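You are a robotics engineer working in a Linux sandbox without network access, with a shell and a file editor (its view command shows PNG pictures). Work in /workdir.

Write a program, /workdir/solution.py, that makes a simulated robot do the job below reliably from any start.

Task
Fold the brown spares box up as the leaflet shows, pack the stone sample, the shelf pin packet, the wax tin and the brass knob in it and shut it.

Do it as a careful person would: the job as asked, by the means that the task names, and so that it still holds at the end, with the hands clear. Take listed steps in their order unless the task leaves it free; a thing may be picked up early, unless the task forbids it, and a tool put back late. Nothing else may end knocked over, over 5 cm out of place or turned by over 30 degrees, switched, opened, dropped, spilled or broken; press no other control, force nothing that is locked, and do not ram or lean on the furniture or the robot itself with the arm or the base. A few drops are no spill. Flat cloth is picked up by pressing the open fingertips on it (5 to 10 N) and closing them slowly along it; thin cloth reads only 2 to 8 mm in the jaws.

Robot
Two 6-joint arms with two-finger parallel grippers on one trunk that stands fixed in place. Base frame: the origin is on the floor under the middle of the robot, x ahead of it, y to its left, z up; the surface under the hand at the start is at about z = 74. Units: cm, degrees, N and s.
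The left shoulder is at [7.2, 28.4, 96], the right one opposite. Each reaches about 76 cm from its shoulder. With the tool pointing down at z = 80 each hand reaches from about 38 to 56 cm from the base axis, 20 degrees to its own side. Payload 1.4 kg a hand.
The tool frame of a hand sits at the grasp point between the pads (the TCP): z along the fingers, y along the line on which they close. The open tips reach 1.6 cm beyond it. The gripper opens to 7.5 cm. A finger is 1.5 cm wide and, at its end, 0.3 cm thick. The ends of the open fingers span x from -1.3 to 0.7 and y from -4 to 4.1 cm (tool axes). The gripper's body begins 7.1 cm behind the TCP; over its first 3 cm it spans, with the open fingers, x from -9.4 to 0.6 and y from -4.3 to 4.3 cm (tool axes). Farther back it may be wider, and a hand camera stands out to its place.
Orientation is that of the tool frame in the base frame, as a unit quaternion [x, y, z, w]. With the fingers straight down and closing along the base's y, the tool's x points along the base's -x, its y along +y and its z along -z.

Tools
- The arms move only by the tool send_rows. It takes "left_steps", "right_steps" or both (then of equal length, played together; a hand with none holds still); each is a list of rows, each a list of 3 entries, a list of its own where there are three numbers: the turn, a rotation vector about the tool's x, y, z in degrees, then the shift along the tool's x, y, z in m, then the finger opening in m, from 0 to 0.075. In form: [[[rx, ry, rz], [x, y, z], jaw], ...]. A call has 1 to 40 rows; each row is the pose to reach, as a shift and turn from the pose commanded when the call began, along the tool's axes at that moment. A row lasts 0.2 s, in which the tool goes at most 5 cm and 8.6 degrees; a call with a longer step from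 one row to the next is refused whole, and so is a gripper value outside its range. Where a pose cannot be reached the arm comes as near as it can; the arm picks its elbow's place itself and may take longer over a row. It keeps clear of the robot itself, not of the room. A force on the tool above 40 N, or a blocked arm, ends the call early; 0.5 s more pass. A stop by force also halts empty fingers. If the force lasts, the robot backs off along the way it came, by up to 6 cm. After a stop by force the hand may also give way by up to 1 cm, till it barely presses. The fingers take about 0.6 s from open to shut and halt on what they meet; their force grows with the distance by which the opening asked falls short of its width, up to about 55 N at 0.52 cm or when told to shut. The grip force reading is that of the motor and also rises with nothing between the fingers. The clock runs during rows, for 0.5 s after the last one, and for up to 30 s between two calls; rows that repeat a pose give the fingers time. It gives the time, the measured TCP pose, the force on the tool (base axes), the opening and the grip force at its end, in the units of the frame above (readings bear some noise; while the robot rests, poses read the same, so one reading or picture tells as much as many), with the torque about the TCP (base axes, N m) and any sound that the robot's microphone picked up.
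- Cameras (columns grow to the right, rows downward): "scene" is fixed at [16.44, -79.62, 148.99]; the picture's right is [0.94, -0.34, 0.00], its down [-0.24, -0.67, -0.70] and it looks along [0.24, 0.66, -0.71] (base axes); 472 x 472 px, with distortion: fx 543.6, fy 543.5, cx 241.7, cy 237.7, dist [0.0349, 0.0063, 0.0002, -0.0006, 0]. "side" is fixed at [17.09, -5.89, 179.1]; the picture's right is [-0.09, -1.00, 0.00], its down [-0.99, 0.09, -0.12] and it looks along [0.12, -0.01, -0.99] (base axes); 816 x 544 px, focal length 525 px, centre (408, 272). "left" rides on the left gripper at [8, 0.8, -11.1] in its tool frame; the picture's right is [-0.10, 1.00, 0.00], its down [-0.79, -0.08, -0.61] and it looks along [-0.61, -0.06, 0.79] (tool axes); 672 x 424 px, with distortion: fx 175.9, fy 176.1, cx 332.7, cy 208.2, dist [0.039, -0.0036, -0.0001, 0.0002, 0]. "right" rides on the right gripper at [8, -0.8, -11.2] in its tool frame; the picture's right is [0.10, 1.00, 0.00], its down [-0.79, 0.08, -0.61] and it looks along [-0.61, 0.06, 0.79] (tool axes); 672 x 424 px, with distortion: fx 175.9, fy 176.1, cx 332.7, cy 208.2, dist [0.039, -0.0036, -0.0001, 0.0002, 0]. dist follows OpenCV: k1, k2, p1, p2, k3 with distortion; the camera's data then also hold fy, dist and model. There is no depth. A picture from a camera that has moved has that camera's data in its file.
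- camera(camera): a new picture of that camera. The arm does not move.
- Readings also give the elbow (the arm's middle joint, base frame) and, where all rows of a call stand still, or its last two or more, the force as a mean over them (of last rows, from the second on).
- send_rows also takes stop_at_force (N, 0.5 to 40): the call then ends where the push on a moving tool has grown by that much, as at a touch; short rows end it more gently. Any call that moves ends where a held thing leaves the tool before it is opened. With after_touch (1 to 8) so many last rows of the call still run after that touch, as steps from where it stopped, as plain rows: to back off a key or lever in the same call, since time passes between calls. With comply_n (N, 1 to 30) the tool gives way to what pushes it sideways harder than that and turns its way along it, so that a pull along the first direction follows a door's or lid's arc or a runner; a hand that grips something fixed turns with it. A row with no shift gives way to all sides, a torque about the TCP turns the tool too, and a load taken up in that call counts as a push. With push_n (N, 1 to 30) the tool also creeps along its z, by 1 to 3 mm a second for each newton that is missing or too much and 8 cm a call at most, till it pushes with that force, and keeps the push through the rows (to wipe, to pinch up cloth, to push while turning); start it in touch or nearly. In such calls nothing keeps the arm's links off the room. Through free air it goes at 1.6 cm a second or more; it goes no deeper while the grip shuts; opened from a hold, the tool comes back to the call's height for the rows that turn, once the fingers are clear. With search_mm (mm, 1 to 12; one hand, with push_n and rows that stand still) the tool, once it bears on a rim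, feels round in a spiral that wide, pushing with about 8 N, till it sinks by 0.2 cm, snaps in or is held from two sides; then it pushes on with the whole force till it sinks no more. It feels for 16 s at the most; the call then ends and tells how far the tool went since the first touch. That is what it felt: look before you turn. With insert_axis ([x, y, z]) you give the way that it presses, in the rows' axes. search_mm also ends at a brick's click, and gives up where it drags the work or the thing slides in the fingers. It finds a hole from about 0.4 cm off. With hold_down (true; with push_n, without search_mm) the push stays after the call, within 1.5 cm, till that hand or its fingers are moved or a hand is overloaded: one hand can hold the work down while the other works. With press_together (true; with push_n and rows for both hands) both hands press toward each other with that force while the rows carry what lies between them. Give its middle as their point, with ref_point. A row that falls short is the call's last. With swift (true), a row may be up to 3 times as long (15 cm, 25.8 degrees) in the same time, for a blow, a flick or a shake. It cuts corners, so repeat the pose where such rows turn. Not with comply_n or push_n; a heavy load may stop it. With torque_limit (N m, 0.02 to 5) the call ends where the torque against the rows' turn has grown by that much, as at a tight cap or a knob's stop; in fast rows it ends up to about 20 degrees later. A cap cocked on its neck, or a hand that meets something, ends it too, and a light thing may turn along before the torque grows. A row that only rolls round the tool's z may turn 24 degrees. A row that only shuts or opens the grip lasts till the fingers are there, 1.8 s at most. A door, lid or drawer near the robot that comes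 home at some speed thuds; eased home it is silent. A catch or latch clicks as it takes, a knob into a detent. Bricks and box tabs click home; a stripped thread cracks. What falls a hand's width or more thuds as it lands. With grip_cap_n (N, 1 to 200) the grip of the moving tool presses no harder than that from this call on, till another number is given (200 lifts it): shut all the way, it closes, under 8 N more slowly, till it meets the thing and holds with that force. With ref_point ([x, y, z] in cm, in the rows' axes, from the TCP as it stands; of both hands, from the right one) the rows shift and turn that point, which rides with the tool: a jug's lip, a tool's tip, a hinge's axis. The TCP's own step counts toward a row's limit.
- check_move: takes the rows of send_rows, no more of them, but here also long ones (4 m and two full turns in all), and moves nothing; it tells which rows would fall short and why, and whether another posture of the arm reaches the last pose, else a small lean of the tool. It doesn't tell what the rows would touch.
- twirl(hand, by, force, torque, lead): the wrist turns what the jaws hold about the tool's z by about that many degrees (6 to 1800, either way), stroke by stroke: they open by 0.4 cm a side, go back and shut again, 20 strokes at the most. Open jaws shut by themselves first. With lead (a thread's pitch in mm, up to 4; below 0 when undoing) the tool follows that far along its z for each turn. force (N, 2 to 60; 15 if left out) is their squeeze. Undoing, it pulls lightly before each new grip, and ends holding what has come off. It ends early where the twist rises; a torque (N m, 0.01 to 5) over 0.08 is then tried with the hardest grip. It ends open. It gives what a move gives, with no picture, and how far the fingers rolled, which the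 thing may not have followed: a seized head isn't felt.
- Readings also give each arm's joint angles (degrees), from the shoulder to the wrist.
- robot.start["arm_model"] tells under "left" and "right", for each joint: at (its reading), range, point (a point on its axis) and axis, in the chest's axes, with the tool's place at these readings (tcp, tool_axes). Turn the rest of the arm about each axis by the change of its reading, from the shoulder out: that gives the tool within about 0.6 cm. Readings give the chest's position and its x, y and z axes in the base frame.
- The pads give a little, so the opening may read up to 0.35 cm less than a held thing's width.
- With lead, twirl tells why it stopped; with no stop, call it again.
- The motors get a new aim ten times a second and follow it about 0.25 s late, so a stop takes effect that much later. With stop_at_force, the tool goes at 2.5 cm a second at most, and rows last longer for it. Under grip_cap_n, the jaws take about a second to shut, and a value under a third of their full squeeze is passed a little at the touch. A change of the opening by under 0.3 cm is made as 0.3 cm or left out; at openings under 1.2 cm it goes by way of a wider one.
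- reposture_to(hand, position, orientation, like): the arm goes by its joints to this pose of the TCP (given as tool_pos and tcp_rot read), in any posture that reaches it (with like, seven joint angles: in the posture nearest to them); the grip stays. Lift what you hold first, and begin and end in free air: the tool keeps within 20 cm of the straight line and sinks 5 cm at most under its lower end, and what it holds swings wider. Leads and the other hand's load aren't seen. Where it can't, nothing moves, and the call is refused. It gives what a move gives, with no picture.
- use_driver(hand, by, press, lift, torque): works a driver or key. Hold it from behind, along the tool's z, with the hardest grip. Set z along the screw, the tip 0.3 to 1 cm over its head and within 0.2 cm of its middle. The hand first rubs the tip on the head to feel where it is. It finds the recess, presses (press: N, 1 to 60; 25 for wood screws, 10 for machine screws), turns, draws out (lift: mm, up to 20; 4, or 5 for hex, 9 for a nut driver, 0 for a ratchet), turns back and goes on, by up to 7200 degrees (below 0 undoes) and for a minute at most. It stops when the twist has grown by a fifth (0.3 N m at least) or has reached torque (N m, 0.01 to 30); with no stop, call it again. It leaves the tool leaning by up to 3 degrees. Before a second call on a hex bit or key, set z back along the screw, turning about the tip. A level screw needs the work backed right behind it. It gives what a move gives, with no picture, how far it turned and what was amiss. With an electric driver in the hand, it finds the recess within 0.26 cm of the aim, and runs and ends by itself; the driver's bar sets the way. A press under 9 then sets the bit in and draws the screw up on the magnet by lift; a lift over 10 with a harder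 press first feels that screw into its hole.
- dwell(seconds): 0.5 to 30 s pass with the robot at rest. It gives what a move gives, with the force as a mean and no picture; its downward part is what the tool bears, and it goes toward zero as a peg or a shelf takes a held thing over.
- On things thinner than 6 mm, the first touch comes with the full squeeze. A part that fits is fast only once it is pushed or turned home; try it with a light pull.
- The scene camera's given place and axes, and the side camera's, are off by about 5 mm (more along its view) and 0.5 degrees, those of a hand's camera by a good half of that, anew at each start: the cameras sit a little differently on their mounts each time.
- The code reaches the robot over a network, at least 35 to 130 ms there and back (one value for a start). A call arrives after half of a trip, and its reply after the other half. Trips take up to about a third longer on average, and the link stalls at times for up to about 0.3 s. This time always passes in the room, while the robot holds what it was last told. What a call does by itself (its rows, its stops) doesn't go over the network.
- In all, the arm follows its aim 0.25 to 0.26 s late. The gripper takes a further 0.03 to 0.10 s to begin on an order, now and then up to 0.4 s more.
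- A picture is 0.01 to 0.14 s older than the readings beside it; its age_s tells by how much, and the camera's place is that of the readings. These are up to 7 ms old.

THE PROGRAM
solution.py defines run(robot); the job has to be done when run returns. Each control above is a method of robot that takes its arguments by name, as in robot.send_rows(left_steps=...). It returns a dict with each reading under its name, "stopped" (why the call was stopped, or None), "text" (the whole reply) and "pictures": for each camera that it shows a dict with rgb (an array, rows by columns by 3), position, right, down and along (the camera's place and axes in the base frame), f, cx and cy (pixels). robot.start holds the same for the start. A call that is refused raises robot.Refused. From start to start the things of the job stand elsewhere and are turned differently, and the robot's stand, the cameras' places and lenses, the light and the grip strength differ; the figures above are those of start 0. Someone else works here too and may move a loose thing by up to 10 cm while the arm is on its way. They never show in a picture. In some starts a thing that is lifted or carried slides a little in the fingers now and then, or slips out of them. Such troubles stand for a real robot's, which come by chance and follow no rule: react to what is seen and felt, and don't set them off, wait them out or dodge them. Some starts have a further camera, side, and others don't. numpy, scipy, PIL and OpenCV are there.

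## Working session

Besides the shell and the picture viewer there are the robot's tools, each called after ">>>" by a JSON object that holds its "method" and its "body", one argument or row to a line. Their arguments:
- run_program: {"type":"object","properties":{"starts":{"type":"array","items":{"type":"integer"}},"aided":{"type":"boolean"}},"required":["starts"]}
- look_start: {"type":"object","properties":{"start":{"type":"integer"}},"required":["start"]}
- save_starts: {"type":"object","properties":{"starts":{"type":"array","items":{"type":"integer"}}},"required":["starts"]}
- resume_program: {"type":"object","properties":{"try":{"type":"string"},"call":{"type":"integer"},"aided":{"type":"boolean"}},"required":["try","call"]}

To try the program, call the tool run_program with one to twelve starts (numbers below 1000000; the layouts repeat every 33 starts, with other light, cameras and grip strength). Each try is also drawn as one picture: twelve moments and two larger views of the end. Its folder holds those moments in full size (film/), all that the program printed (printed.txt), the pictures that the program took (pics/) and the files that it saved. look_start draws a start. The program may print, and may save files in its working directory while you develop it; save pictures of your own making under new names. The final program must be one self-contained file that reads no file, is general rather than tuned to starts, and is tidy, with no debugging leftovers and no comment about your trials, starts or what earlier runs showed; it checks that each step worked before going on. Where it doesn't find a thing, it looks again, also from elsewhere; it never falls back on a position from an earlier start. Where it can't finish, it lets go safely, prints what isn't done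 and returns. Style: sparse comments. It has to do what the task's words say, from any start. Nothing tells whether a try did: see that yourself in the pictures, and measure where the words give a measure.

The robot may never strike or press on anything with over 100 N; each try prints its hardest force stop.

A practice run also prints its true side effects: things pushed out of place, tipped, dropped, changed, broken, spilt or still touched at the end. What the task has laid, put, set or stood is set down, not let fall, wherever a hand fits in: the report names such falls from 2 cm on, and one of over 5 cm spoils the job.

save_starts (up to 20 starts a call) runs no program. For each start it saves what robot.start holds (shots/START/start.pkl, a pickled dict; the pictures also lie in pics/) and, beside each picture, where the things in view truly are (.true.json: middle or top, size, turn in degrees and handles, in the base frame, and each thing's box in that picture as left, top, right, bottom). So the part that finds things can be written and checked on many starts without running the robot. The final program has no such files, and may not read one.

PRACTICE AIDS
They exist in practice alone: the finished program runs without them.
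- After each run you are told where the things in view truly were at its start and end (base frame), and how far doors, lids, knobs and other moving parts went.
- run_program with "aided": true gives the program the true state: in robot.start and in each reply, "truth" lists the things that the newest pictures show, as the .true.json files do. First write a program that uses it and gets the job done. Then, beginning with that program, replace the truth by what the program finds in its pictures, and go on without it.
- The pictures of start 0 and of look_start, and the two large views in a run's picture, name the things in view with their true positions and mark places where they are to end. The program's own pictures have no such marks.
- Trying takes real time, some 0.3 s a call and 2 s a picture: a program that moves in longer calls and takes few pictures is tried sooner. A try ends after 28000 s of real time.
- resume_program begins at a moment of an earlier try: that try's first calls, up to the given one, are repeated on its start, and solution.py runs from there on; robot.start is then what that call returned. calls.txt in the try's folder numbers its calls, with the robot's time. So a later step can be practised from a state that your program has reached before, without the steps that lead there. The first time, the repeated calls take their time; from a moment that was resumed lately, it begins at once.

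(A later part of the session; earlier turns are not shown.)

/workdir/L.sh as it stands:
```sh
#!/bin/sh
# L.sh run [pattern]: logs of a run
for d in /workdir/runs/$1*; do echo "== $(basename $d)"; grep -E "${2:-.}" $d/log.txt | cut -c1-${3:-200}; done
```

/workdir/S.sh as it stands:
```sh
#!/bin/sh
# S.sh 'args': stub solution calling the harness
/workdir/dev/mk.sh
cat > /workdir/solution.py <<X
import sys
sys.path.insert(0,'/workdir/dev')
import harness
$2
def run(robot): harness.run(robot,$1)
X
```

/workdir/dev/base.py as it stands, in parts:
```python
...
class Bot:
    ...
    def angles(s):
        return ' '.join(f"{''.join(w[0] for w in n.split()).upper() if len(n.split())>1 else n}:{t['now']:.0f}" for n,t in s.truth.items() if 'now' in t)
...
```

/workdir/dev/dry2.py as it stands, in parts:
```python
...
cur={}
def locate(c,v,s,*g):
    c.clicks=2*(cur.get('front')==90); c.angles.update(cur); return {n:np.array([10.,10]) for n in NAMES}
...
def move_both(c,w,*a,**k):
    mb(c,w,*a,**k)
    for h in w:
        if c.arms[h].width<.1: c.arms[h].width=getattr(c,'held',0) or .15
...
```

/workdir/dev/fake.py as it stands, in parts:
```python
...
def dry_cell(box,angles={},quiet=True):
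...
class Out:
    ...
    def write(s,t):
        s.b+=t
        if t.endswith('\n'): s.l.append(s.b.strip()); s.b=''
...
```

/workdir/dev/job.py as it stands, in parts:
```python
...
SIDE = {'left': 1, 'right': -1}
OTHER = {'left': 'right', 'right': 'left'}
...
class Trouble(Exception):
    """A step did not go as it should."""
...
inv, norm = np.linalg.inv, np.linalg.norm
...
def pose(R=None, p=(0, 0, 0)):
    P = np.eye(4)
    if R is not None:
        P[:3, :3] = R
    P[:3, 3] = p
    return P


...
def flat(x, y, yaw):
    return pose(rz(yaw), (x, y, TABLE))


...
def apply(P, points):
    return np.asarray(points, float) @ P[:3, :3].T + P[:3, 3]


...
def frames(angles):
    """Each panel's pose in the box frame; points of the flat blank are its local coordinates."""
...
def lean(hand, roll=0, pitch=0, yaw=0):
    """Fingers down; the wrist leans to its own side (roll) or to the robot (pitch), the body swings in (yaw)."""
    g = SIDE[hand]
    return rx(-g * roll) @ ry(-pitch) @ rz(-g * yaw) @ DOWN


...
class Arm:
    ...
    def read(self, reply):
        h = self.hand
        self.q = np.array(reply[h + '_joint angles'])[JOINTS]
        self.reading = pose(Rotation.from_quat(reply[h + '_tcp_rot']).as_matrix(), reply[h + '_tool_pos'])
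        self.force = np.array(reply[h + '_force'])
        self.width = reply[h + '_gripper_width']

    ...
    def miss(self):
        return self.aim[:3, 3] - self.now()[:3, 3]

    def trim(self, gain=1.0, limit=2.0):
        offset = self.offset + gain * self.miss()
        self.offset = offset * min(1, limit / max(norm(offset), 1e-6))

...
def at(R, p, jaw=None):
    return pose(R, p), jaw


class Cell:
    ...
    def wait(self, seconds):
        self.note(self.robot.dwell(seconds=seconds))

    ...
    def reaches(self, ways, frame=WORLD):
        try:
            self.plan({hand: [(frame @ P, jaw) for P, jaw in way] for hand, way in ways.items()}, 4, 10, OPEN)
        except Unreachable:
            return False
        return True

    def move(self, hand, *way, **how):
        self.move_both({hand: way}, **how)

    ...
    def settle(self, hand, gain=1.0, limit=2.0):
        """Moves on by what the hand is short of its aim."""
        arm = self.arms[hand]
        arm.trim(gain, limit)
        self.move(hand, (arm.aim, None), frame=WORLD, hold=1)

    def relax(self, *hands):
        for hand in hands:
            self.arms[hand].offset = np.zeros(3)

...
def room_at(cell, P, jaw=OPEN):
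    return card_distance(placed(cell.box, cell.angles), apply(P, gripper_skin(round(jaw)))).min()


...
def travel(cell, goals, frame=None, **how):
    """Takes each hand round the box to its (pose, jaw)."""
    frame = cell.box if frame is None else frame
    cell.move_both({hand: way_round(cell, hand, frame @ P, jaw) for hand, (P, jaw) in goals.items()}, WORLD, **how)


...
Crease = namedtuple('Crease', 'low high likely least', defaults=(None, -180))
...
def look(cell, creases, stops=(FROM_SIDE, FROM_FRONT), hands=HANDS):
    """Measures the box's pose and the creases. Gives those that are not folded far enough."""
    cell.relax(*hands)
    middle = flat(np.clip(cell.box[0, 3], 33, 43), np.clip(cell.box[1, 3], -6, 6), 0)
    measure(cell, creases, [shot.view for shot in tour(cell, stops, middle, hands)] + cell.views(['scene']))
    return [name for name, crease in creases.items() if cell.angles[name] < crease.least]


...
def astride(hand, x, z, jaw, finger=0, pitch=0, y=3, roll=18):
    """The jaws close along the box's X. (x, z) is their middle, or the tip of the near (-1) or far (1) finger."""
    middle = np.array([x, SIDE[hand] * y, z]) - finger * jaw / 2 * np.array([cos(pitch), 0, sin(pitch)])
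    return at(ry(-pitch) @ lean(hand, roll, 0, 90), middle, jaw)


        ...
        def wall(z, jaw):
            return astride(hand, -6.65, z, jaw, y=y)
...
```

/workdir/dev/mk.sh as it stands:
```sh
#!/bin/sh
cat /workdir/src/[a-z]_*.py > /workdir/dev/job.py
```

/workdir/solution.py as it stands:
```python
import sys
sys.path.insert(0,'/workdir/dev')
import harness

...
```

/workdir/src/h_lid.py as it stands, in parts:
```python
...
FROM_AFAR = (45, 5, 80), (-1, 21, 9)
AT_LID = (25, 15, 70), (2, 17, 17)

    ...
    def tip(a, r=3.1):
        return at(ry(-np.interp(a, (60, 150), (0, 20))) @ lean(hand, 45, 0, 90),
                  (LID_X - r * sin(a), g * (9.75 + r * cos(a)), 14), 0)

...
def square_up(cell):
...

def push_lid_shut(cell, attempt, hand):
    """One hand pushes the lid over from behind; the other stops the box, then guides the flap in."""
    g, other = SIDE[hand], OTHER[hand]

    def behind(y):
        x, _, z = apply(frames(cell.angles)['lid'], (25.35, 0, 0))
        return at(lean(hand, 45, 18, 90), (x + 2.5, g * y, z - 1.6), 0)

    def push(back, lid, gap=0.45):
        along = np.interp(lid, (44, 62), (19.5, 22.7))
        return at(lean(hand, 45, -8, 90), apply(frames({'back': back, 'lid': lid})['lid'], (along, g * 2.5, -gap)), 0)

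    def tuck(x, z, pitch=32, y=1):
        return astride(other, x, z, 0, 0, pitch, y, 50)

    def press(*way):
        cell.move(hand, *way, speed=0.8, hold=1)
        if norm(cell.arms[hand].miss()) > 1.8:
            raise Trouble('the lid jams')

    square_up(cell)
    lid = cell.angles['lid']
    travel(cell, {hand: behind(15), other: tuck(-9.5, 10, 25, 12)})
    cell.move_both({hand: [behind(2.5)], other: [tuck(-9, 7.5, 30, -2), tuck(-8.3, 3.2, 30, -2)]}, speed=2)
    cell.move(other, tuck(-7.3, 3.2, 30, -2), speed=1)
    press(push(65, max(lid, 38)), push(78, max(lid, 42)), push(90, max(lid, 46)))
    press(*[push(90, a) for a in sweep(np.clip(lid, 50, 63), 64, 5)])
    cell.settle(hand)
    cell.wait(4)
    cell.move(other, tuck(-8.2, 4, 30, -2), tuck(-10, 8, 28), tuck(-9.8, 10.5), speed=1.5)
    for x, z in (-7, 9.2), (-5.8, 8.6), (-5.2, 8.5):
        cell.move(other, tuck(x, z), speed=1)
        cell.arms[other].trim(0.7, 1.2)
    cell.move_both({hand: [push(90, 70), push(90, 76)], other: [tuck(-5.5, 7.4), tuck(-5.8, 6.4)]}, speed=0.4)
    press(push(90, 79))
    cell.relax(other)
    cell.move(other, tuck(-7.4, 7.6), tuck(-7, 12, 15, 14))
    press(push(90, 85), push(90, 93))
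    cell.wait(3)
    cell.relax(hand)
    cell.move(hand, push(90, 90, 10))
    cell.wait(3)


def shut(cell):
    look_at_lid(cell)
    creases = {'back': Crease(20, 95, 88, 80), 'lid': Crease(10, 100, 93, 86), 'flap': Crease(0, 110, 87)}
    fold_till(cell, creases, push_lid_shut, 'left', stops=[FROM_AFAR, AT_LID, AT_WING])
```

```bash
cd /workdir; ./L.sh 054 . 175 | grep -vE "withdraw" | head -34
```

```text
== 054_start27
427 SEEN look_at_lid:1656 38.8,-0.1,-0.7 err -0.9,-0.8,-0.7 sup 459/581 back:39[40](30/35) lid:27[26](24/26) flap:63[64](47/49) LW:95[93](48/52) RW:97[95](32/37)
428 push_lid_shut:1750 L 18.9,15.0,13.7 e-0.1,0.0,-0.0 w2.11 F[-5  0 -1] R -9.5,-12.0,9.9 e-0.0,-0.0,-0.1 w0.00 F[-2  0  0] | 39.7,0.7,0 RFE:90 LFE:90 RS:90 LS:90 inner:91 top
429 push_lid_shut:1751 L 19.2,2.5,13.9 e0.2,0.0,0.2 w0.00 F[-3  2  1] R -8.3,1.8,3.2 e-0.0,-0.2,-0.0 w0.00 F[-1  0  1] | 39.7,0.3,-2 back:38 flap:70 lid:29
430 push_lid_shut:1752 R -7.4,2.1,3.3 e-0.1,0.1,0.1 w0.00 F[-2 -1  3] | 39.7,0.3,-2 
431 push_lid_shut:1753 L 1.9,2.5,10.9 e0.1,-0.0,-0.1 w0.00 F[5 0 0] | 39.7,0.3,-2 LBE:90 back:90 flap:64 lid:48
432 push_lid_shut:1754 L 0.1,2.2,10.8 e2.3,-0.3,0.4 w0.00 F[7 2 5] | 39.4,0.2,0 lid:52
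441 SEEN fold_till:1473 39.4,1.1,16.5 err -1.3,-0.4,-1.5 sup 92/110 back:41[42](4/5) lid:30[29](0/0) flap:63[51](0/0)
451 SEEN fold_till:1474 39.7,1.1,16.6 err -1.0,-0.5,-1.4 sup 579/717 back:41[42](39/46) lid:30[29](29/29) flap:49[51](62/65)
452 take_front:1633 R -6.8,-10.6,9.4 e-0.2,-0.0,0.0 w4.90 F[-3  0  0] | 40.5,1.8,18 
453 take_front:1633 R -6.6,-6.1,2.7 e0.0,-0.1,-0.1 w0.62 F[-2 -1  3] | 40.6,1.9,18 
454 square_up:1722 R -6.7,-6.1,2.8 e-0.1,-0.1,-0.0 w0.62 F[ 1  2 -2] | 39.0,0.8,2 
455 square_up:1723 R -6.7,-6.0,2.8 e-0.1,-0.0,-0.0 w0.62 F[ 0 -1 -3] | 39.0,0.8,2 
456 square_up:1724 R -6.5,-6.0,2.9 e0.1,0.0,0.1 w3.01 F[ 0  0 -1] | 39.0,0.8,2 
457 square_up:1724 R -6.2,-10.6,9.4 e0.4,0.0,0.1 w3.01 F[-1  0 -2] | 39.0,0.8,2 
464 SEEN look_at_lid:1656 38.1,0.1,1.1 err -0.9,-0.7,-0.9 sup 467/588 back:42[42](31/35) lid:30[29](26/28) flap:51[51](47/49) LW:95[93](49/52) RW:97[95](31/37)
465 push_lid_shut:1750 L 17.8,15.2,14.4 e0.1,0.2,0.0 w0.00 F[-4  0  0] R -9.6,-12.4,9.7 e-0.1,-0.4,-0.3 w0.00 F[-1  0  2] | 39.0,0.8,2 
466 push_lid_shut:1751 L 17.9,2.6,14.6 e0.2,0.1,0.2 w0.00 F[-5  3  1] R -8.4,1.8,3.1 e-0.1,-0.2,-0.1 w0.00 F[-1 -1  2] | 39.1,0.3,-1 flap:62 lid:31
467 push_lid_shut:1752 R -7.4,2.1,3.4 e-0.1,0.1,0.2 w0.00 F[-2 -1  2] | 39.1,0.3,-1 
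468 push_lid_shut:1753 L 1.9,2.5,11.0 e0.1,0.0,-0.0 w0.00 F[ 4  0 -1] | 39.1,0.3,-1 LBE:90 lid:47
469 push_lid_shut:1754 L 0.1,2.0,11.0 e2.3,-0.5,0.6 w0.00 F[7 2 4] | 39.0,0.2,0 lid:52
478 SEEN fold_till:1473 38.8,1.5,21.2 err -1.2,-0.4,-0.8 sup 95/113 back:43[44](4/5) lid:32[31](1/1) flap:51[51](0/0)
488 SEEN fold_till:1474 38.9,1.6,21.0 err -1.0,-0.4,-1.0 sup 604/734 back:43[44](53/59) lid:33[31](38/38) flap:50[51](64/65)
489 take_front:1633 R -6.6,-10.6,9.4 e0.0,-0.0,0.1 w5.12 F[-4  1  1] | 39.7,2.3,22 
490 take_front:1633 R -6.8,-6.0,2.6 e-0.1,0.0,-0.2 w0.62 F[ 1 -1  0] | 39.7,2.3,22 top:91
491 square_up:1722 R -6.8,-6.1,2.7 e-0.1,-0.1,-0.1 w0.62 F[ 1  0 -2] | 39.0,0.8,2 
492 square_up:1723 R -6.8,-6.0,2.8 e-0.2,-0.0,-0.0 w0.62 F[-1 -1 -2] | 39.0,0.8,2 
493 square_up:1724 R -6.5,-5.9,3.0 e0.1,0.1,0.2 w3.01 F[ 2  1 -1] | 39.0,0.8,2 inner:88
494 square_up:1724 R -6.3,-10.5,9.4 e0.4,0.1,0.1 w3.01 F[ 0  0 -2] | 39.0,0.8,2 
501 SEEN look_at_lid:1656 38.1,0.0,0.9 err -0.9,-0.7,-1.1 sup 495/612 back:43[44](41/47) lid:32[31](38/40) flap:50[51](47/49) LW:95[93](50/53) RW:97[95](33/37)
502 push_lid_shut:1750 L 16.9,15.1,14.8 e0.0,0.1,0.0 w0.00 F[-4  0  0] R -9.6,-12.1,9.8 e-0.1,-0.1,-0.2 w0.00 F[0 0 1] | 39.0,0.8,2 
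503 push_lid_shut:1751 L 17.0,2.6,14.9 e0.1,0.1,0.1 w0.00 F[-5  2  0] R -8.4,2.0,3.1 e-0.1,-0.0,-0.1 w0.00 F[-1 -2  1] | 39.1,0.4,0 flap:62
504 push_lid_shut:1752 R -7.3,2.2,3.4 e-0.0,0.2,0.2 w0.00 F[-2 -1  2] | 39.1,0.4,0 
505 push_lid_shut:1753 L 1.9,2.4,10.9 e0.1,-0.1,-0.1 w0.00 F[ 4  0 -1] | 39.1,0.4,0 LBE:90 back:90 lid:48
```

```bash
cd /workdir; python3 - <<'E'
p='/workdir/src/h_lid.py'; s=open(p).read()
a=s.index("def push_lid_shut("); b=s.index("def shut(cell)")
s=s[:a]+'''def push_lid_shut(cell, attempt, hand):
    """One hand pushes the lid over from behind while the other guides the flap in behind the front wall."""
    g, other, spot = SIDE[hand], OTHER[hand], 19.8

    def behind(y):
        x, _, z = apply(frames(cell.angles)['lid'], (25.35, 0, 0))
        return at(lean(hand, 45, 12, 90), (x + 2.4, g * y, z - 1.6), 0)

    def push(back, lid, gap=0.45):
        return at(lean(hand, 45, -8, 90), apply(frames({'back': back, 'lid': lid})['lid'], (spot, g * 5, -gap)), 0)

    def tuck(x, z, pitch=30, y=1):
        return astride(other, x, z, 0, 0, pitch, y, 50)

    def press(*way):
        cell.move(hand, *way, speed=0.8, hold=1)
        if norm(cell.arms[hand].miss()) > 1.8:
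            raise Trouble('the lid jams')

    square_up(cell)
    lid = np.clip(cell.angles['lid'] + 4, 38, 56)
    travel(cell, {hand: behind(16), other: tuck(-8, 12, 15, 18)})
    cell.move(hand, behind(5.5), speed=2)
    press(push(65, lid), push(78, lid + 4), push(90, lid + 8), push(90, 64))
    cell.angles.update(back=90, lid=64)
    look(cell, {'back': Crease(60, 92), 'lid': Crease(30, 80), 'flap': Crease(30, 100)}, [AT_FLAP], [other])
    spot = np.clip(apply(inv(frames(cell.angles)['lid']), cell.tip(hand))[0], 17.5, 24)
    press(push(90, 64))
    cell.settle(hand)
    cell.move(other, tuck(-10, 12, 25, 10), tuck(-9.6, 10.3))
    for x, z in (-7, 9.2), (-5.8, 8.6), (-5.2, 8.5):
        cell.move(other, tuck(x, z), speed=1)
        cell.arms[other].trim(0.7, 1.2)
    cell.move_both({hand: [push(90, 70), push(90, 76)], other: [tuck(-5.5, 7.4), tuck(-5.8, 6.4)]}, speed=0.4)
    press(push(90, 79))
    cell.relax(other)
    cell.move(other, tuck(-7.4, 7.6), tuck(-7, 12, 15, 14))
    press(push(90, 85), push(90, 95))
    cell.wait(4)
    cell.relax(hand)
    cell.move(hand, push(90, 90, 10))
    cell.wait(3)


'''+s[b:]
s=s.replace("AT_LID = (","AT_FLAP = (45, 18, 70), (-6, 17, 10)\nAT_LID = (")
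open(p,'w').write(s)
E
./S.sh "resume=(53,'brass')"; cd dev; sed -i "s/^def locate(c,v,s,\*g):/def locate(c,v,s,*g):\n    if s.get('lid')==(30,80): return {n:np.array([10.,10]) for n in NAMES}/" dry2.py; python3 dry2.py shut shut 37.5;  python3 dry2.py shut shut 39.7 -1 3; python3 - <<'E'
from fake import *
for A in ({'back':39,'lid':27,'flap':63},{'back':33,'lid':24,'flap':63},{'back':35,'lid':35,'flap':55},{'back':50,'lid':52,'flap':60}):
    c=dry_cell(flat(39.5,0,0),A); x,_,z=apply(frames(A)['lid'],(25.35,0,0))
    W=[(pose(lean('left',45,12,90),(x+2.4,y,z-1.6)),0) for y in (16,10,7,5.5)]
    print(round(x,1),np.round([job.room_at(c,c.box@P,0) for P,_ in W],1),c.reaches({'left':W},c.box))
c=dry_cell(flat(38,0,0),{'back':90,'lid':64,'flap':63,'right wing':93})
print([round(job.room_at(c,c.box@P,j),1) for P,j in [(pose(lean('right',45,18,70),(-6,-17,10)),7.5),job.astride('right',-8,12,0,0,15,18,50),job.astride('right',-10,12,0,0,25,10,50),job.astride('right',-9.6,10.3,0,0,30,1,50)]])
E
```

```text
shut 45
shut 44
16.5 [3.3 1.6 0.5 0.5] True
18.6 [3.5 1.6 0.5 0.4] True
15.8 [3.1 1.5 0.5 0.4] True
7.7 [2.2 1.  0.5 0.5] True
[np.float64(5.2), np.float64(7.9), np.float64(3.7), np.float64(1.6)]
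```

```bash
cd /workdir; cat solution.py; cat S.sh; wc -l src/*.py
```

```text
import sys
sys.path.insert(0,'/workdir/dev')
import harness

def run(robot): harness.run(robot,resume=(53,'brass'))
#!/bin/sh
# S.sh 'args': stub solution calling the harness
/workdir/dev/mk.sh
cat > /workdir/solution.py <<X
import sys
sys.path.insert(0,'/workdir/dev')
import harness
$2
def run(robot): harness.run(robot,$1)
X
  210 src/a_geometry.py
  137 src/b_arm.py
  359 src/c_vision.py
  248 src/d_cell.py
  170 src/e_things.py
  123 src/f_blank.py
  254 src/g_walls.py
  275 src/h_lid.py
   40 src/z_run.py
 1816 total
```

```bash
cd /workdir; cat src/h_lid.py src/z_run.py
```

```text
# ---------------------------------------------------------------- folding the back wall and the lid

LID_X = 6.87
LID_PLACE = flat(38.3, 0, 0)
UPRIGHT = frames({'back': 90})
AT_WING = (15, 25, 35), (-3, 14, 18)
FROM_AFAR = (45, 5, 80), (-1, 21, 9)
AT_FLAP = (45, 18, 70), (-6, 17, 10)
AT_LID = (25, 15, 70), (2, 17, 17)


def as_on(panel, **angles):
    """Carries poses that are meant for the upright lid along with one of its panels."""
    return frames(angles)[panel] @ inv(UPRIGHT[panel])


def lid_frame(cell):
    return cell.box @ as_on('lid', **cell.angles)


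def tip_back(cell, attempt, hand):
    """Tips the box onto its back wall, which creases it and lifts the lid off the table."""
    G = side_grip(cell, hand, 2, 52, 88)

    def tipped(a, box=WORLD):
        return box @ shift(z=min(a / 25, 0.7)) @ about(ry(a), (6.95, 0, 0)) @ G, 0

    travel(cell, {OTHER[hand]: home(OTHER[hand], OPEN)}, WORLD)
    take_card(cell, hand, G)
    start, cell.box = cell.box, flat(33, -4, 37)
    cell.move(hand, *[tipped(37 * k ** 0.7, blend(start, cell.box, k)) for k in sweep(0.1, 1, 0.1)], frame=WORLD, speed=1.5)
    cell.move(hand, *[tipped(a) for a in sweep(40, 92, 6.5)])
    cell.wait(4)
    cell.move(hand, *[tipped(a) for a in sweep(92, 35, 8)])
    cell.box = shift(4) @ cell.box
    cell.move(hand, *[tipped(a) for a in sweep(30, 2, 6)], hold=1)
    cell.move(hand, (cell.aim(hand), 3), hold=2)
    cell.move(hand, (raised(cell.aim(hand), 9), 3))
    cell.angles['back'] = 31


def start_back(cell):
    fold_till(cell, {'back': Crease(0, 60, 31, 20), 'lid': Crease(-8, 20, 3)}, tip_back, 'left',
              stops=[AT_LID, FROM_FRONT])


def raise_lid(cell, hand):
    """Pinches the lid across a wing, stands it up and draws the box square to the robot."""
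    g = SIDE[hand]
    G = pinch((-sin(33), -g * cos(33), 0), (1, 0, 0), (18.7, g * 8.5, CARD / 2))

    def grip(slope):
        return frames({'back': slope - 5, 'lid': 5})['lid'] @ G

    slope = cell.angles['back'] + cell.angles['lid']
    take_card(cell, hand, frames(cell.angles)['lid'] @ G, gap=5)
    cell.move(hand, *[(grip(a), 0) for a in sweep(slope + 5, 70, 7)], hold=1)
    cell.box = flat(34, 0, 0)
    cell.move(hand, (grip(90), 0), speed=1.5, spin=4, hold=1)
    cell.settle(hand)
    cell.box = flat(33.4, 0, 0)
    cell.angles.update(back=80, lid=9)


def top_grip(hand):
    return astride(hand, LID_X, 15.6, 0, y=5.5, roll=35)[0]


def check_lid(cell, hand, **more):
    """A look by the free hand while the other holds the lid."""
    return look(cell, {'back': Crease(68, 92), 'lid': Crease(-4, 24), **more}, [AT_WING, AT_LID], [hand])


def hand_over(cell, hand):
    """This hand takes the lid by its top, and the other lets go."""
    for tries_left in 2, 1, 0:
        P = inv(cell.box) @ lid_frame(cell) @ top_grip(hand)
        try:
            travel(cell, {hand: (drawn_back(P, 10), 4)})
            take_card(cell, hand, P)
            return let_go(cell, OTHER[hand], 3.5, 10)
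        except Trouble:
            if not tries_left:
                raise
            let_go(cell, hand, 4, 10)
            check_lid(cell, hand)


def fold_wing(cell, hand):
    """Sweeps the wing round till it lies nearly flat on the lid, so that it springs back to square."""
    g, name = SIDE[hand], hand + ' wing'

    def tip(a, r=3.1):
        return at(ry(-np.interp(a, (60, 150), (0, 20))) @ lean(hand, 45, 0, 90),
                  (LID_X - r * sin(a), g * (9.75 + r * cos(a)), 14), 0)

    for attempt in range(4):
        frame, rest = lid_frame(cell), cell.angles.get(name, 0)
        start = tip(rest - 35, 4)
        travel(cell, {hand: (drawn_back(start[0], 6), 0)}, frame)
        cell.move(hand, start, *[tip(a) for a in sweep(rest - 10, 182 + 4 * attempt, 15)], frame=frame, speed=1)
        cell.settle(hand, 0.7)
        cell.wait(4 + 2 * attempt)
        cell.relax(hand)
        cell.move(hand, *[tip(a) for a in (160, 130, 100, 70)], tip(60, 5), (drawn_back(tip(60, 5)[0], 5), 0),
                  frame=frame, speed=1.5)
        cell.angles[name] = 90
        if not check_lid(cell, hand, **{name: Crease(-10, 115, 93, 89)}):
            return
    raise Trouble(f'the {name} does not stay folded')


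def crease_hinge(cell, hand):
    """With the lid held by its top, bends it well over the box and brings it back to where it nearly rests."""
    G = top_grip(hand)

    def grip(back, lid):
        return as_on('lid', back=back, lid=lid) @ G, 0

    cell.box = flat(39, 0, 0)
    cell.move(hand, grip(85, 5), speed=1.5)
    cell.move(hand, *[grip(90, a) for a in sweep(10, 61, 6.5)])
    cell.wait(3)
    cell.move(hand, *[grip(90 - 30 * k, 61 - 23 * k) for k in sweep(0.1, 0.6, 0.1)])
    cell.box = LID_PLACE
    cell.move(hand, *[grip(90 - 30 * k, 61 - 23 * k) for k in sweep(0.7, 1, 0.1)], speed=1.5, hold=1)
    cell.angles.update(back=60, lid=38)


def take_front(cell, hand):
    take_card(cell, hand, astride(hand, -6.65, 2.8, 0, y=6, roll=35)[0], 30, 5, 0.9)


def fold_flap(cell, hand):
    """Pinches the flap and bends it, while the other hand holds the box by its front wall."""
    other, G = OTHER[hand], astride(hand, LID_X, 19.6, 0, y=3.5, roll=22)[0]

    def grip(back, lid, flap):
        return as_on('flap', back=back, lid=lid, flap=flap) @ G

    take_front(cell, other)
    shut_on_card(cell, hand, (cell.aim(hand), 1.2), (grip(60, 38, 0), 1.2))
    cell.move(hand, *[(grip(60 - 25 * k, 38 - 20 * k, 120 * k), 0) for k in sweep(0.1, 1, 0.1)])
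    cell.wait(3)
    cell.move(hand, *[(grip(35 + 9 * k, 18 + 11 * k, 120 - 50 * k), 0) for k in sweep(0.25, 1, 0.25)])
    let_go(cell, hand, 2.5, 6)
    let_go(cell, other)
    cell.angles.update(back=36, lid=30, flap=65)


def look_at_lid(cell):
    creases = {'back': Crease(20, 95), 'lid': Crease(0, 100), 'flap': Crease(-10, 120, 65, 45),
               'left wing': Crease(60, 115), 'right wing': Crease(60, 115)}
    return look(cell, creases, [AT_LID, AT_WING])


def put_lid_up(cell):
    raise_lid(cell, 'left')
    check_lid(cell, 'right')


def put_wing_in(cell, hand):
    hand_over(cell, OTHER[hand])
    fold_wing(cell, hand)


def put_flap_in(cell):
    crease_hinge(cell, 'left')
    fold_flap(cell, 'left')
    if look_at_lid(cell):
        raise Trouble('the flap does not stay folded')


# ---------------------------------------------------------------- packing and shutting

def is_packed(cell, name):
    where = cell.things[name]
    return where is not None and (abs(apply(inv(cell.box), where[:3, 3])[:2]) < (6, 9)).all()


def free_slot(cell, hand, name):
    """The place in the thing's row that is nearest to this hand and has room for thing and fingertips."""
    (width, length, _), (x, yaw) = THINGS[name].size, THINGS[name].slot
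    half = np.array([width / 2 + 0.9, length / 2] if yaw else [length / 2, width / 2 + 0.9])
    taken = [apply(inv(cell.box) @ P, solid(other))[:, :2] for other, P in cell.things.items()
             if other != name and is_packed(cell, other)]

    def room(y):
        return min([np.maximum(c.min(0) - (x, y) - half, (x, y) - half - c.max(0)).max() for c in taken] + [0.6])
    return x, max(SIDE[hand] * sweep(5.2, -5.2, 0.4), key=room), yaw


def pack(cell, name):
    hand, G = pick(cell, name)
    x, y, yaw = free_slot(cell, hand, name)
    start, g, height = cell.things[name] @ G, SIDE[hand], G[2, 3] + CARD

    def over(x, y, z, yaw=yaw):
        return cell.box @ pose(lean(hand, 0, 0, yaw), (x, y, height + z))

    beside = over(-3, g * 19, 2.8)
    halfway = pose(over(0, 0, 0, 20)[:3, :3], (raised(start, 2.8)[:3, 3] + beside[:3, 3]) / 2)
    carry(cell, hand, name, [raised(start, 2.8), halfway, beside], speed=2)
    carry(cell, hand, name, [over(-3, g * 17, 6.8), over(x - 1, y, 6.8), over(x, y, 3)], speed=2, hold=1)
    set_down(cell, hand, name, over(x, y, 0), 0.9, 6)
    cell.move(hand, (over(-2, (y + g * 5) / 2, 8), OPEN), frame=WORLD, hold=1)
    cell.things[name] = spot_near(cell, cell.views([hand]), name, cell.box, 10)
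    travel(cell, {hand: home(hand, OPEN)}, WORLD)
    if not is_packed(cell, name):
        raise Trouble(f'the {name} is not seen in the box')


def square_up(cell):
    """Draws the open box back to its place by the front wall, if it has slid or turned."""
    x, y, _, _, _, yaw = difference(LID_PLACE, cell.box)
    if not -1 < x < 1.5 or abs(y) > 3 or abs(yaw) > 6:
        hand = 'left' if yaw < 0 else 'right'
        take_front(cell, hand)
        P, cell.box = cell.aim(hand), LID_PLACE
        cell.move(hand, (P, 0), speed=1, spin=3, hold=1)
        cell.settle(hand)
        let_go(cell, hand)
        look_at_lid(cell)


def push_lid_shut(cell, attempt, hand):
    """One hand pushes the lid over from behind while the other guides the flap in behind the front wall."""
    g, other, spot = SIDE[hand], OTHER[hand], 19.8

    def behind(y):
        x, _, z = apply(frames(cell.angles)['lid'], (25.35, 0, 0))
        return at(lean(hand, 45, 12, 90), (x + 2.4, g * y, z - 1.6), 0)

    def push(back, lid, gap=0.45):
        return at(lean(hand, 45, -8, 90), apply(frames({'back': back, 'lid': lid})['lid'], (spot, g * 5, -gap)), 0)

    def tuck(x, z, pitch=30, y=1):
        return astride(other, x, z, 0, 0, pitch, y, 50)

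    def press(*way):
        cell.move(hand, *way, speed=0.8, hold=1)
        if norm(cell.arms[hand].miss()) > 1.8:
            raise Trouble('the lid jams')

    square_up(cell)
    lid = np.clip(cell.angles['lid'] + 4, 38, 56)
    travel(cell, {hand: behind(16), other: tuck(-8, 12, 15, 18)})
    cell.move(hand, behind(5.5), speed=2)
    press(push(65, lid), push(78, lid + 4), push(90, lid + 8), push(90, 64))
    cell.angles.update(back=90, lid=64)
    look(cell, {'back': Crease(60, 92), 'lid': Crease(30, 80), 'flap': Crease(30, 100)}, [AT_FLAP], [other])
    spot = np.clip(apply(inv(frames(cell.angles)['lid']), cell.tip(hand))[0], 17.5, 24)
    press(push(90, 64))
    cell.settle(hand)
    cell.move(other, tuck(-10, 12, 25, 10), tuck(-9.6, 10.3))
    for x, z in (-7, 9.2), (-5.8, 8.6), (-5.2, 8.5):
        cell.move(other, tuck(x, z), speed=1)
        cell.arms[other].trim(0.7, 1.2)
    cell.move_both({hand: [push(90, 70), push(90, 76)], other: [tuck(-5.5, 7.4), tuck(-5.8, 6.4)]}, speed=0.4)
    press(push(90, 79))
    cell.relax(other)
    cell.move(other, tuck(-7.4, 7.6), tuck(-7, 12, 15, 14))
    press(push(90, 85), push(90, 95))
    cell.wait(4)
    cell.relax(hand)
    cell.move(hand, push(90, 90, 10))
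    cell.wait(3)


def shut(cell):
    look_at_lid(cell)
    creases = {'back': Crease(20, 95, 88, 80), 'lid': Crease(10, 100, 93, 86), 'flap': Crease(0, 110, 87)}
    fold_till(cell, creases, push_lid_shut, 'left', stops=[FROM_AFAR, AT_LID, AT_WING])


# ---------------------------------------------------------------- the job

STEPS = [('survey', survey), ('clear', clear_table), ('lay', lay_out), ('close', close_look),
         ('sideR', put_side_up, 'right'), ('sideL', put_side_up, 'left'), ('earsL', put_ears_in, 'left'),
         ('earsR', put_ears_in, 'right'), ('tip', start_front), ('crease', start_inner),
         ('roll', put_front_up), ('back', start_back), ('up', put_lid_up), ('wingL', put_wing_in, 'left'),
         ('wingR', put_wing_in, 'right'), ('flap', put_flap_in), *[(name.split()[-2], pack, name) for name in THINGS],
         ('shut', shut)]


def withdraw(cell):
    """Lets go of the box and brings both hands clear of it."""
    cell.relax(*HANDS)
    for hand, arm in cell.arms.items():
        arm.resync()
        cell.move(hand, (arm.aim, min(arm.width + 2.5, OPEN)), frame=WORLD, jaw_speed=0.7, hold=1, grip_cap_n=200)
    for hand in sorted(HANDS, key=lambda h: -cell.arms[h].aim[2, 3]):
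        P, g = cell.arms[hand].aim, SIDE[hand]
        rest = pose(lean(hand, 10, 0, 45), (33, g * 27, TABLE + 18))
        exits = [P @ shift(z=-d) for d in (8, 5, 2, 0)]
        ways = [[out, shift(0, g * aside, max(0, TABLE + top - out[2, 3])) @ out, rest]
                for top, aside in ((14, 3), (9, 6), (0, 0)) for out in exits]
        way = next((way for way in ways if cell.reaches({hand: [(Q, None) for Q in way]})), [])
        if way:
            cell.move(hand, *[(Q, None) for Q in way], frame=WORLD, speed=2)
        cell.jump(hand, rest)


def carry_out(cell, step):
    label, action, *arguments = step
    for tries_left in range(0 if action.__name__.startswith(('put','start','shut')) else 3, -1, -1):
        try:
            return action(cell, *arguments)
        except Trouble as trouble:
            print(f'{label}: {trouble}')
            if not tries_left:
                raise
            withdraw(cell)
```

>>> {"method": "resume_program", "body": {
  "try": "053_start27",
  "call": 420,
  "aided": true
}}

```text
start 27: the program ran to its end; ended at 979 s after 131 calls; force stops 0; side effects: none; picture: runs/055_start27/film.png
truly, at the start (base frame, cm): brown spares box middle [44.7, 9.8, 74.1], turned -81.0 degrees; stone sample middle [55.1, 30.5, 74.9], turned 66.0 degrees; brown spares box inside top [44.8, 9.9, 74.2], turned -81.0 degrees; shelf pin packet middle [69.1, 31.5, 74.9], turned -98.0 degrees; wax tin middle [54.6, -15.6, 74.9], turned 160.0 degrees; brass knob middle [39.7, -14.7, 75.0], turned 29.0 degrees; brown spares box right front ear middle [37.1, -4.2, 74.1], turned to -0.0 degrees (shut 90.0, open 0.0); brown spares box left front ear middle [33.2, 20.9, 74.1], turned to -0.0 degrees (shut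 90.0, open 0.0); brown spares box right side middle [46.6, -2.7, 74.1], turned to 0.0 degrees (shut 90.0, open 0.0); brown spares box left side middle [42.7, 22.4, 74.1], turned to 0.0 degrees (shut 90.0, open 0.0); brown spares box inner wall middle [29.7, 7.5, 74.1], turned to -0.0 degrees (shut 90.0, open 0.0); brown spares box wall top middle [32.4, 7.9, 74.1], turned to -0.0 degrees (shut 90.0, open 0.0); brown spares box front wall middle [35.2, 8.4, 74.1], turned to -0.0 degrees (shut 90.0, open 0.0); brown spares box left back ear middle [52.1, 23.8, 74.1], turned to 0.0 degrees (shut 90.0, open 0.0); brown spares box right back ear middle [56.0, -1.2, 74.1], turned to 0.0 degrees (shut 90.0, open 0.0); brown spares box back wall middle [54.1, 11.3, 74.1], turned to -0.0 degrees (shut 90.0, open 0.0)
truly, at the end (base frame, cm): brown spares box middle [46.6, 17.6, 74.1], turned -75.0 degrees; stone sample middle [46.4, 21.3, 75.1], turned 13.0 degrees; brown spares box inside top [46.7, 17.6, 74.2], turned -75.0 degrees; shelf pin packet middle [41.6, 20.9, 75.1], turned -72.0 degrees; wax tin middle [49.1, 11.0, 75.1], turned -43.0 degrees; brass knob middle [44.1, 9.7, 75.2], turned 14.0 degrees; brown spares box lid flap middle [42.0, 16.3, 88.1], turned to 27.1 degrees (shut 90.0, open 0.0); brown spares box left lid wing middle [45.0, 27.2, 82.1], turned to 91.5 degrees (shut 90.0, open 0.0); brown spares box lid middle [49.0, 18.2, 83.4], turned to 57.5 degrees (shut 90.0, open 0.0); brown spares box wall top middle [40.1, 15.8, 79.3], turned to 89.6 degrees (shut 90.0, open 0.0); brown spares box left front ear middle [38.2, 22.7, 76.7], turned to 89.6 degrees (shut 90.0, open 0.0); brown spares box inner wall middle [40.3, 15.9, 76.7], turned to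 89.6 degrees (shut 90.0, open 0.0); brown spares box front wall middle [39.8, 15.7, 76.7], turned to 89.5 degrees (shut 90.0, open 0.0); brown spares box left side middle [43.9, 27.3, 76.7], turned to 89.8 degrees (shut 90.0, open 0.0); brown spares box right lid wing middle [50.0, 8.5, 82.1], turned to 94.6 degrees (shut 90.0, open 0.0); brown spares box left back ear middle [51.2, 26.4, 76.7], turned to 89.3 degrees (shut 90.0, open 0.0)
truly, parts that move: brown spares box right front ear turns from 90 (shut) to 0 (open) degrees: -0 at the start, -26.2 to 146 on the way, 89.6 at the end; brown spares box left front ear turns from 90 (shut) to 0 (open) degrees: -0 at the start, -35.6 to 145.4 on the way, 89.6 at the end; brown spares box right side turns from 90 (shut) to 0 (open) degrees: 0 at the start, 0 to 148.5 on the way, 91.5 at the end; brown spares box left side turns from 90 (shut) to 0 (open) degrees: 0 at the start, 0 to 151.8 on the way, 89.8 at the end; brown spares box inner wall turns from 90 (shut) to 0 (open) degrees: -0 at the start, -0 to 106 on the way, 89.6 at the end; brown spares box wall top turns from 90 (shut) to 0 (open) degrees: -0 at the start, -0 to 137.9 on the way, 89.6 at the end; brown spares box front wall turns from 90 (shut) to 0 (open) degrees: -0 at the start, -0 to 89.9 on the way, 89.5 at the end; brown spares box left back ear turns from 90 (shut) to 0 (open) degrees: 0 at the start, -35.6 to 146.9 on the way, 89.3 at the end
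the right hand did not get hold of the card
the right hand did not get hold of the card
the right hand did not get hold of the card
shut: the lid does not stay folded
FAILED Trouble('the lid does not stay folded')
```

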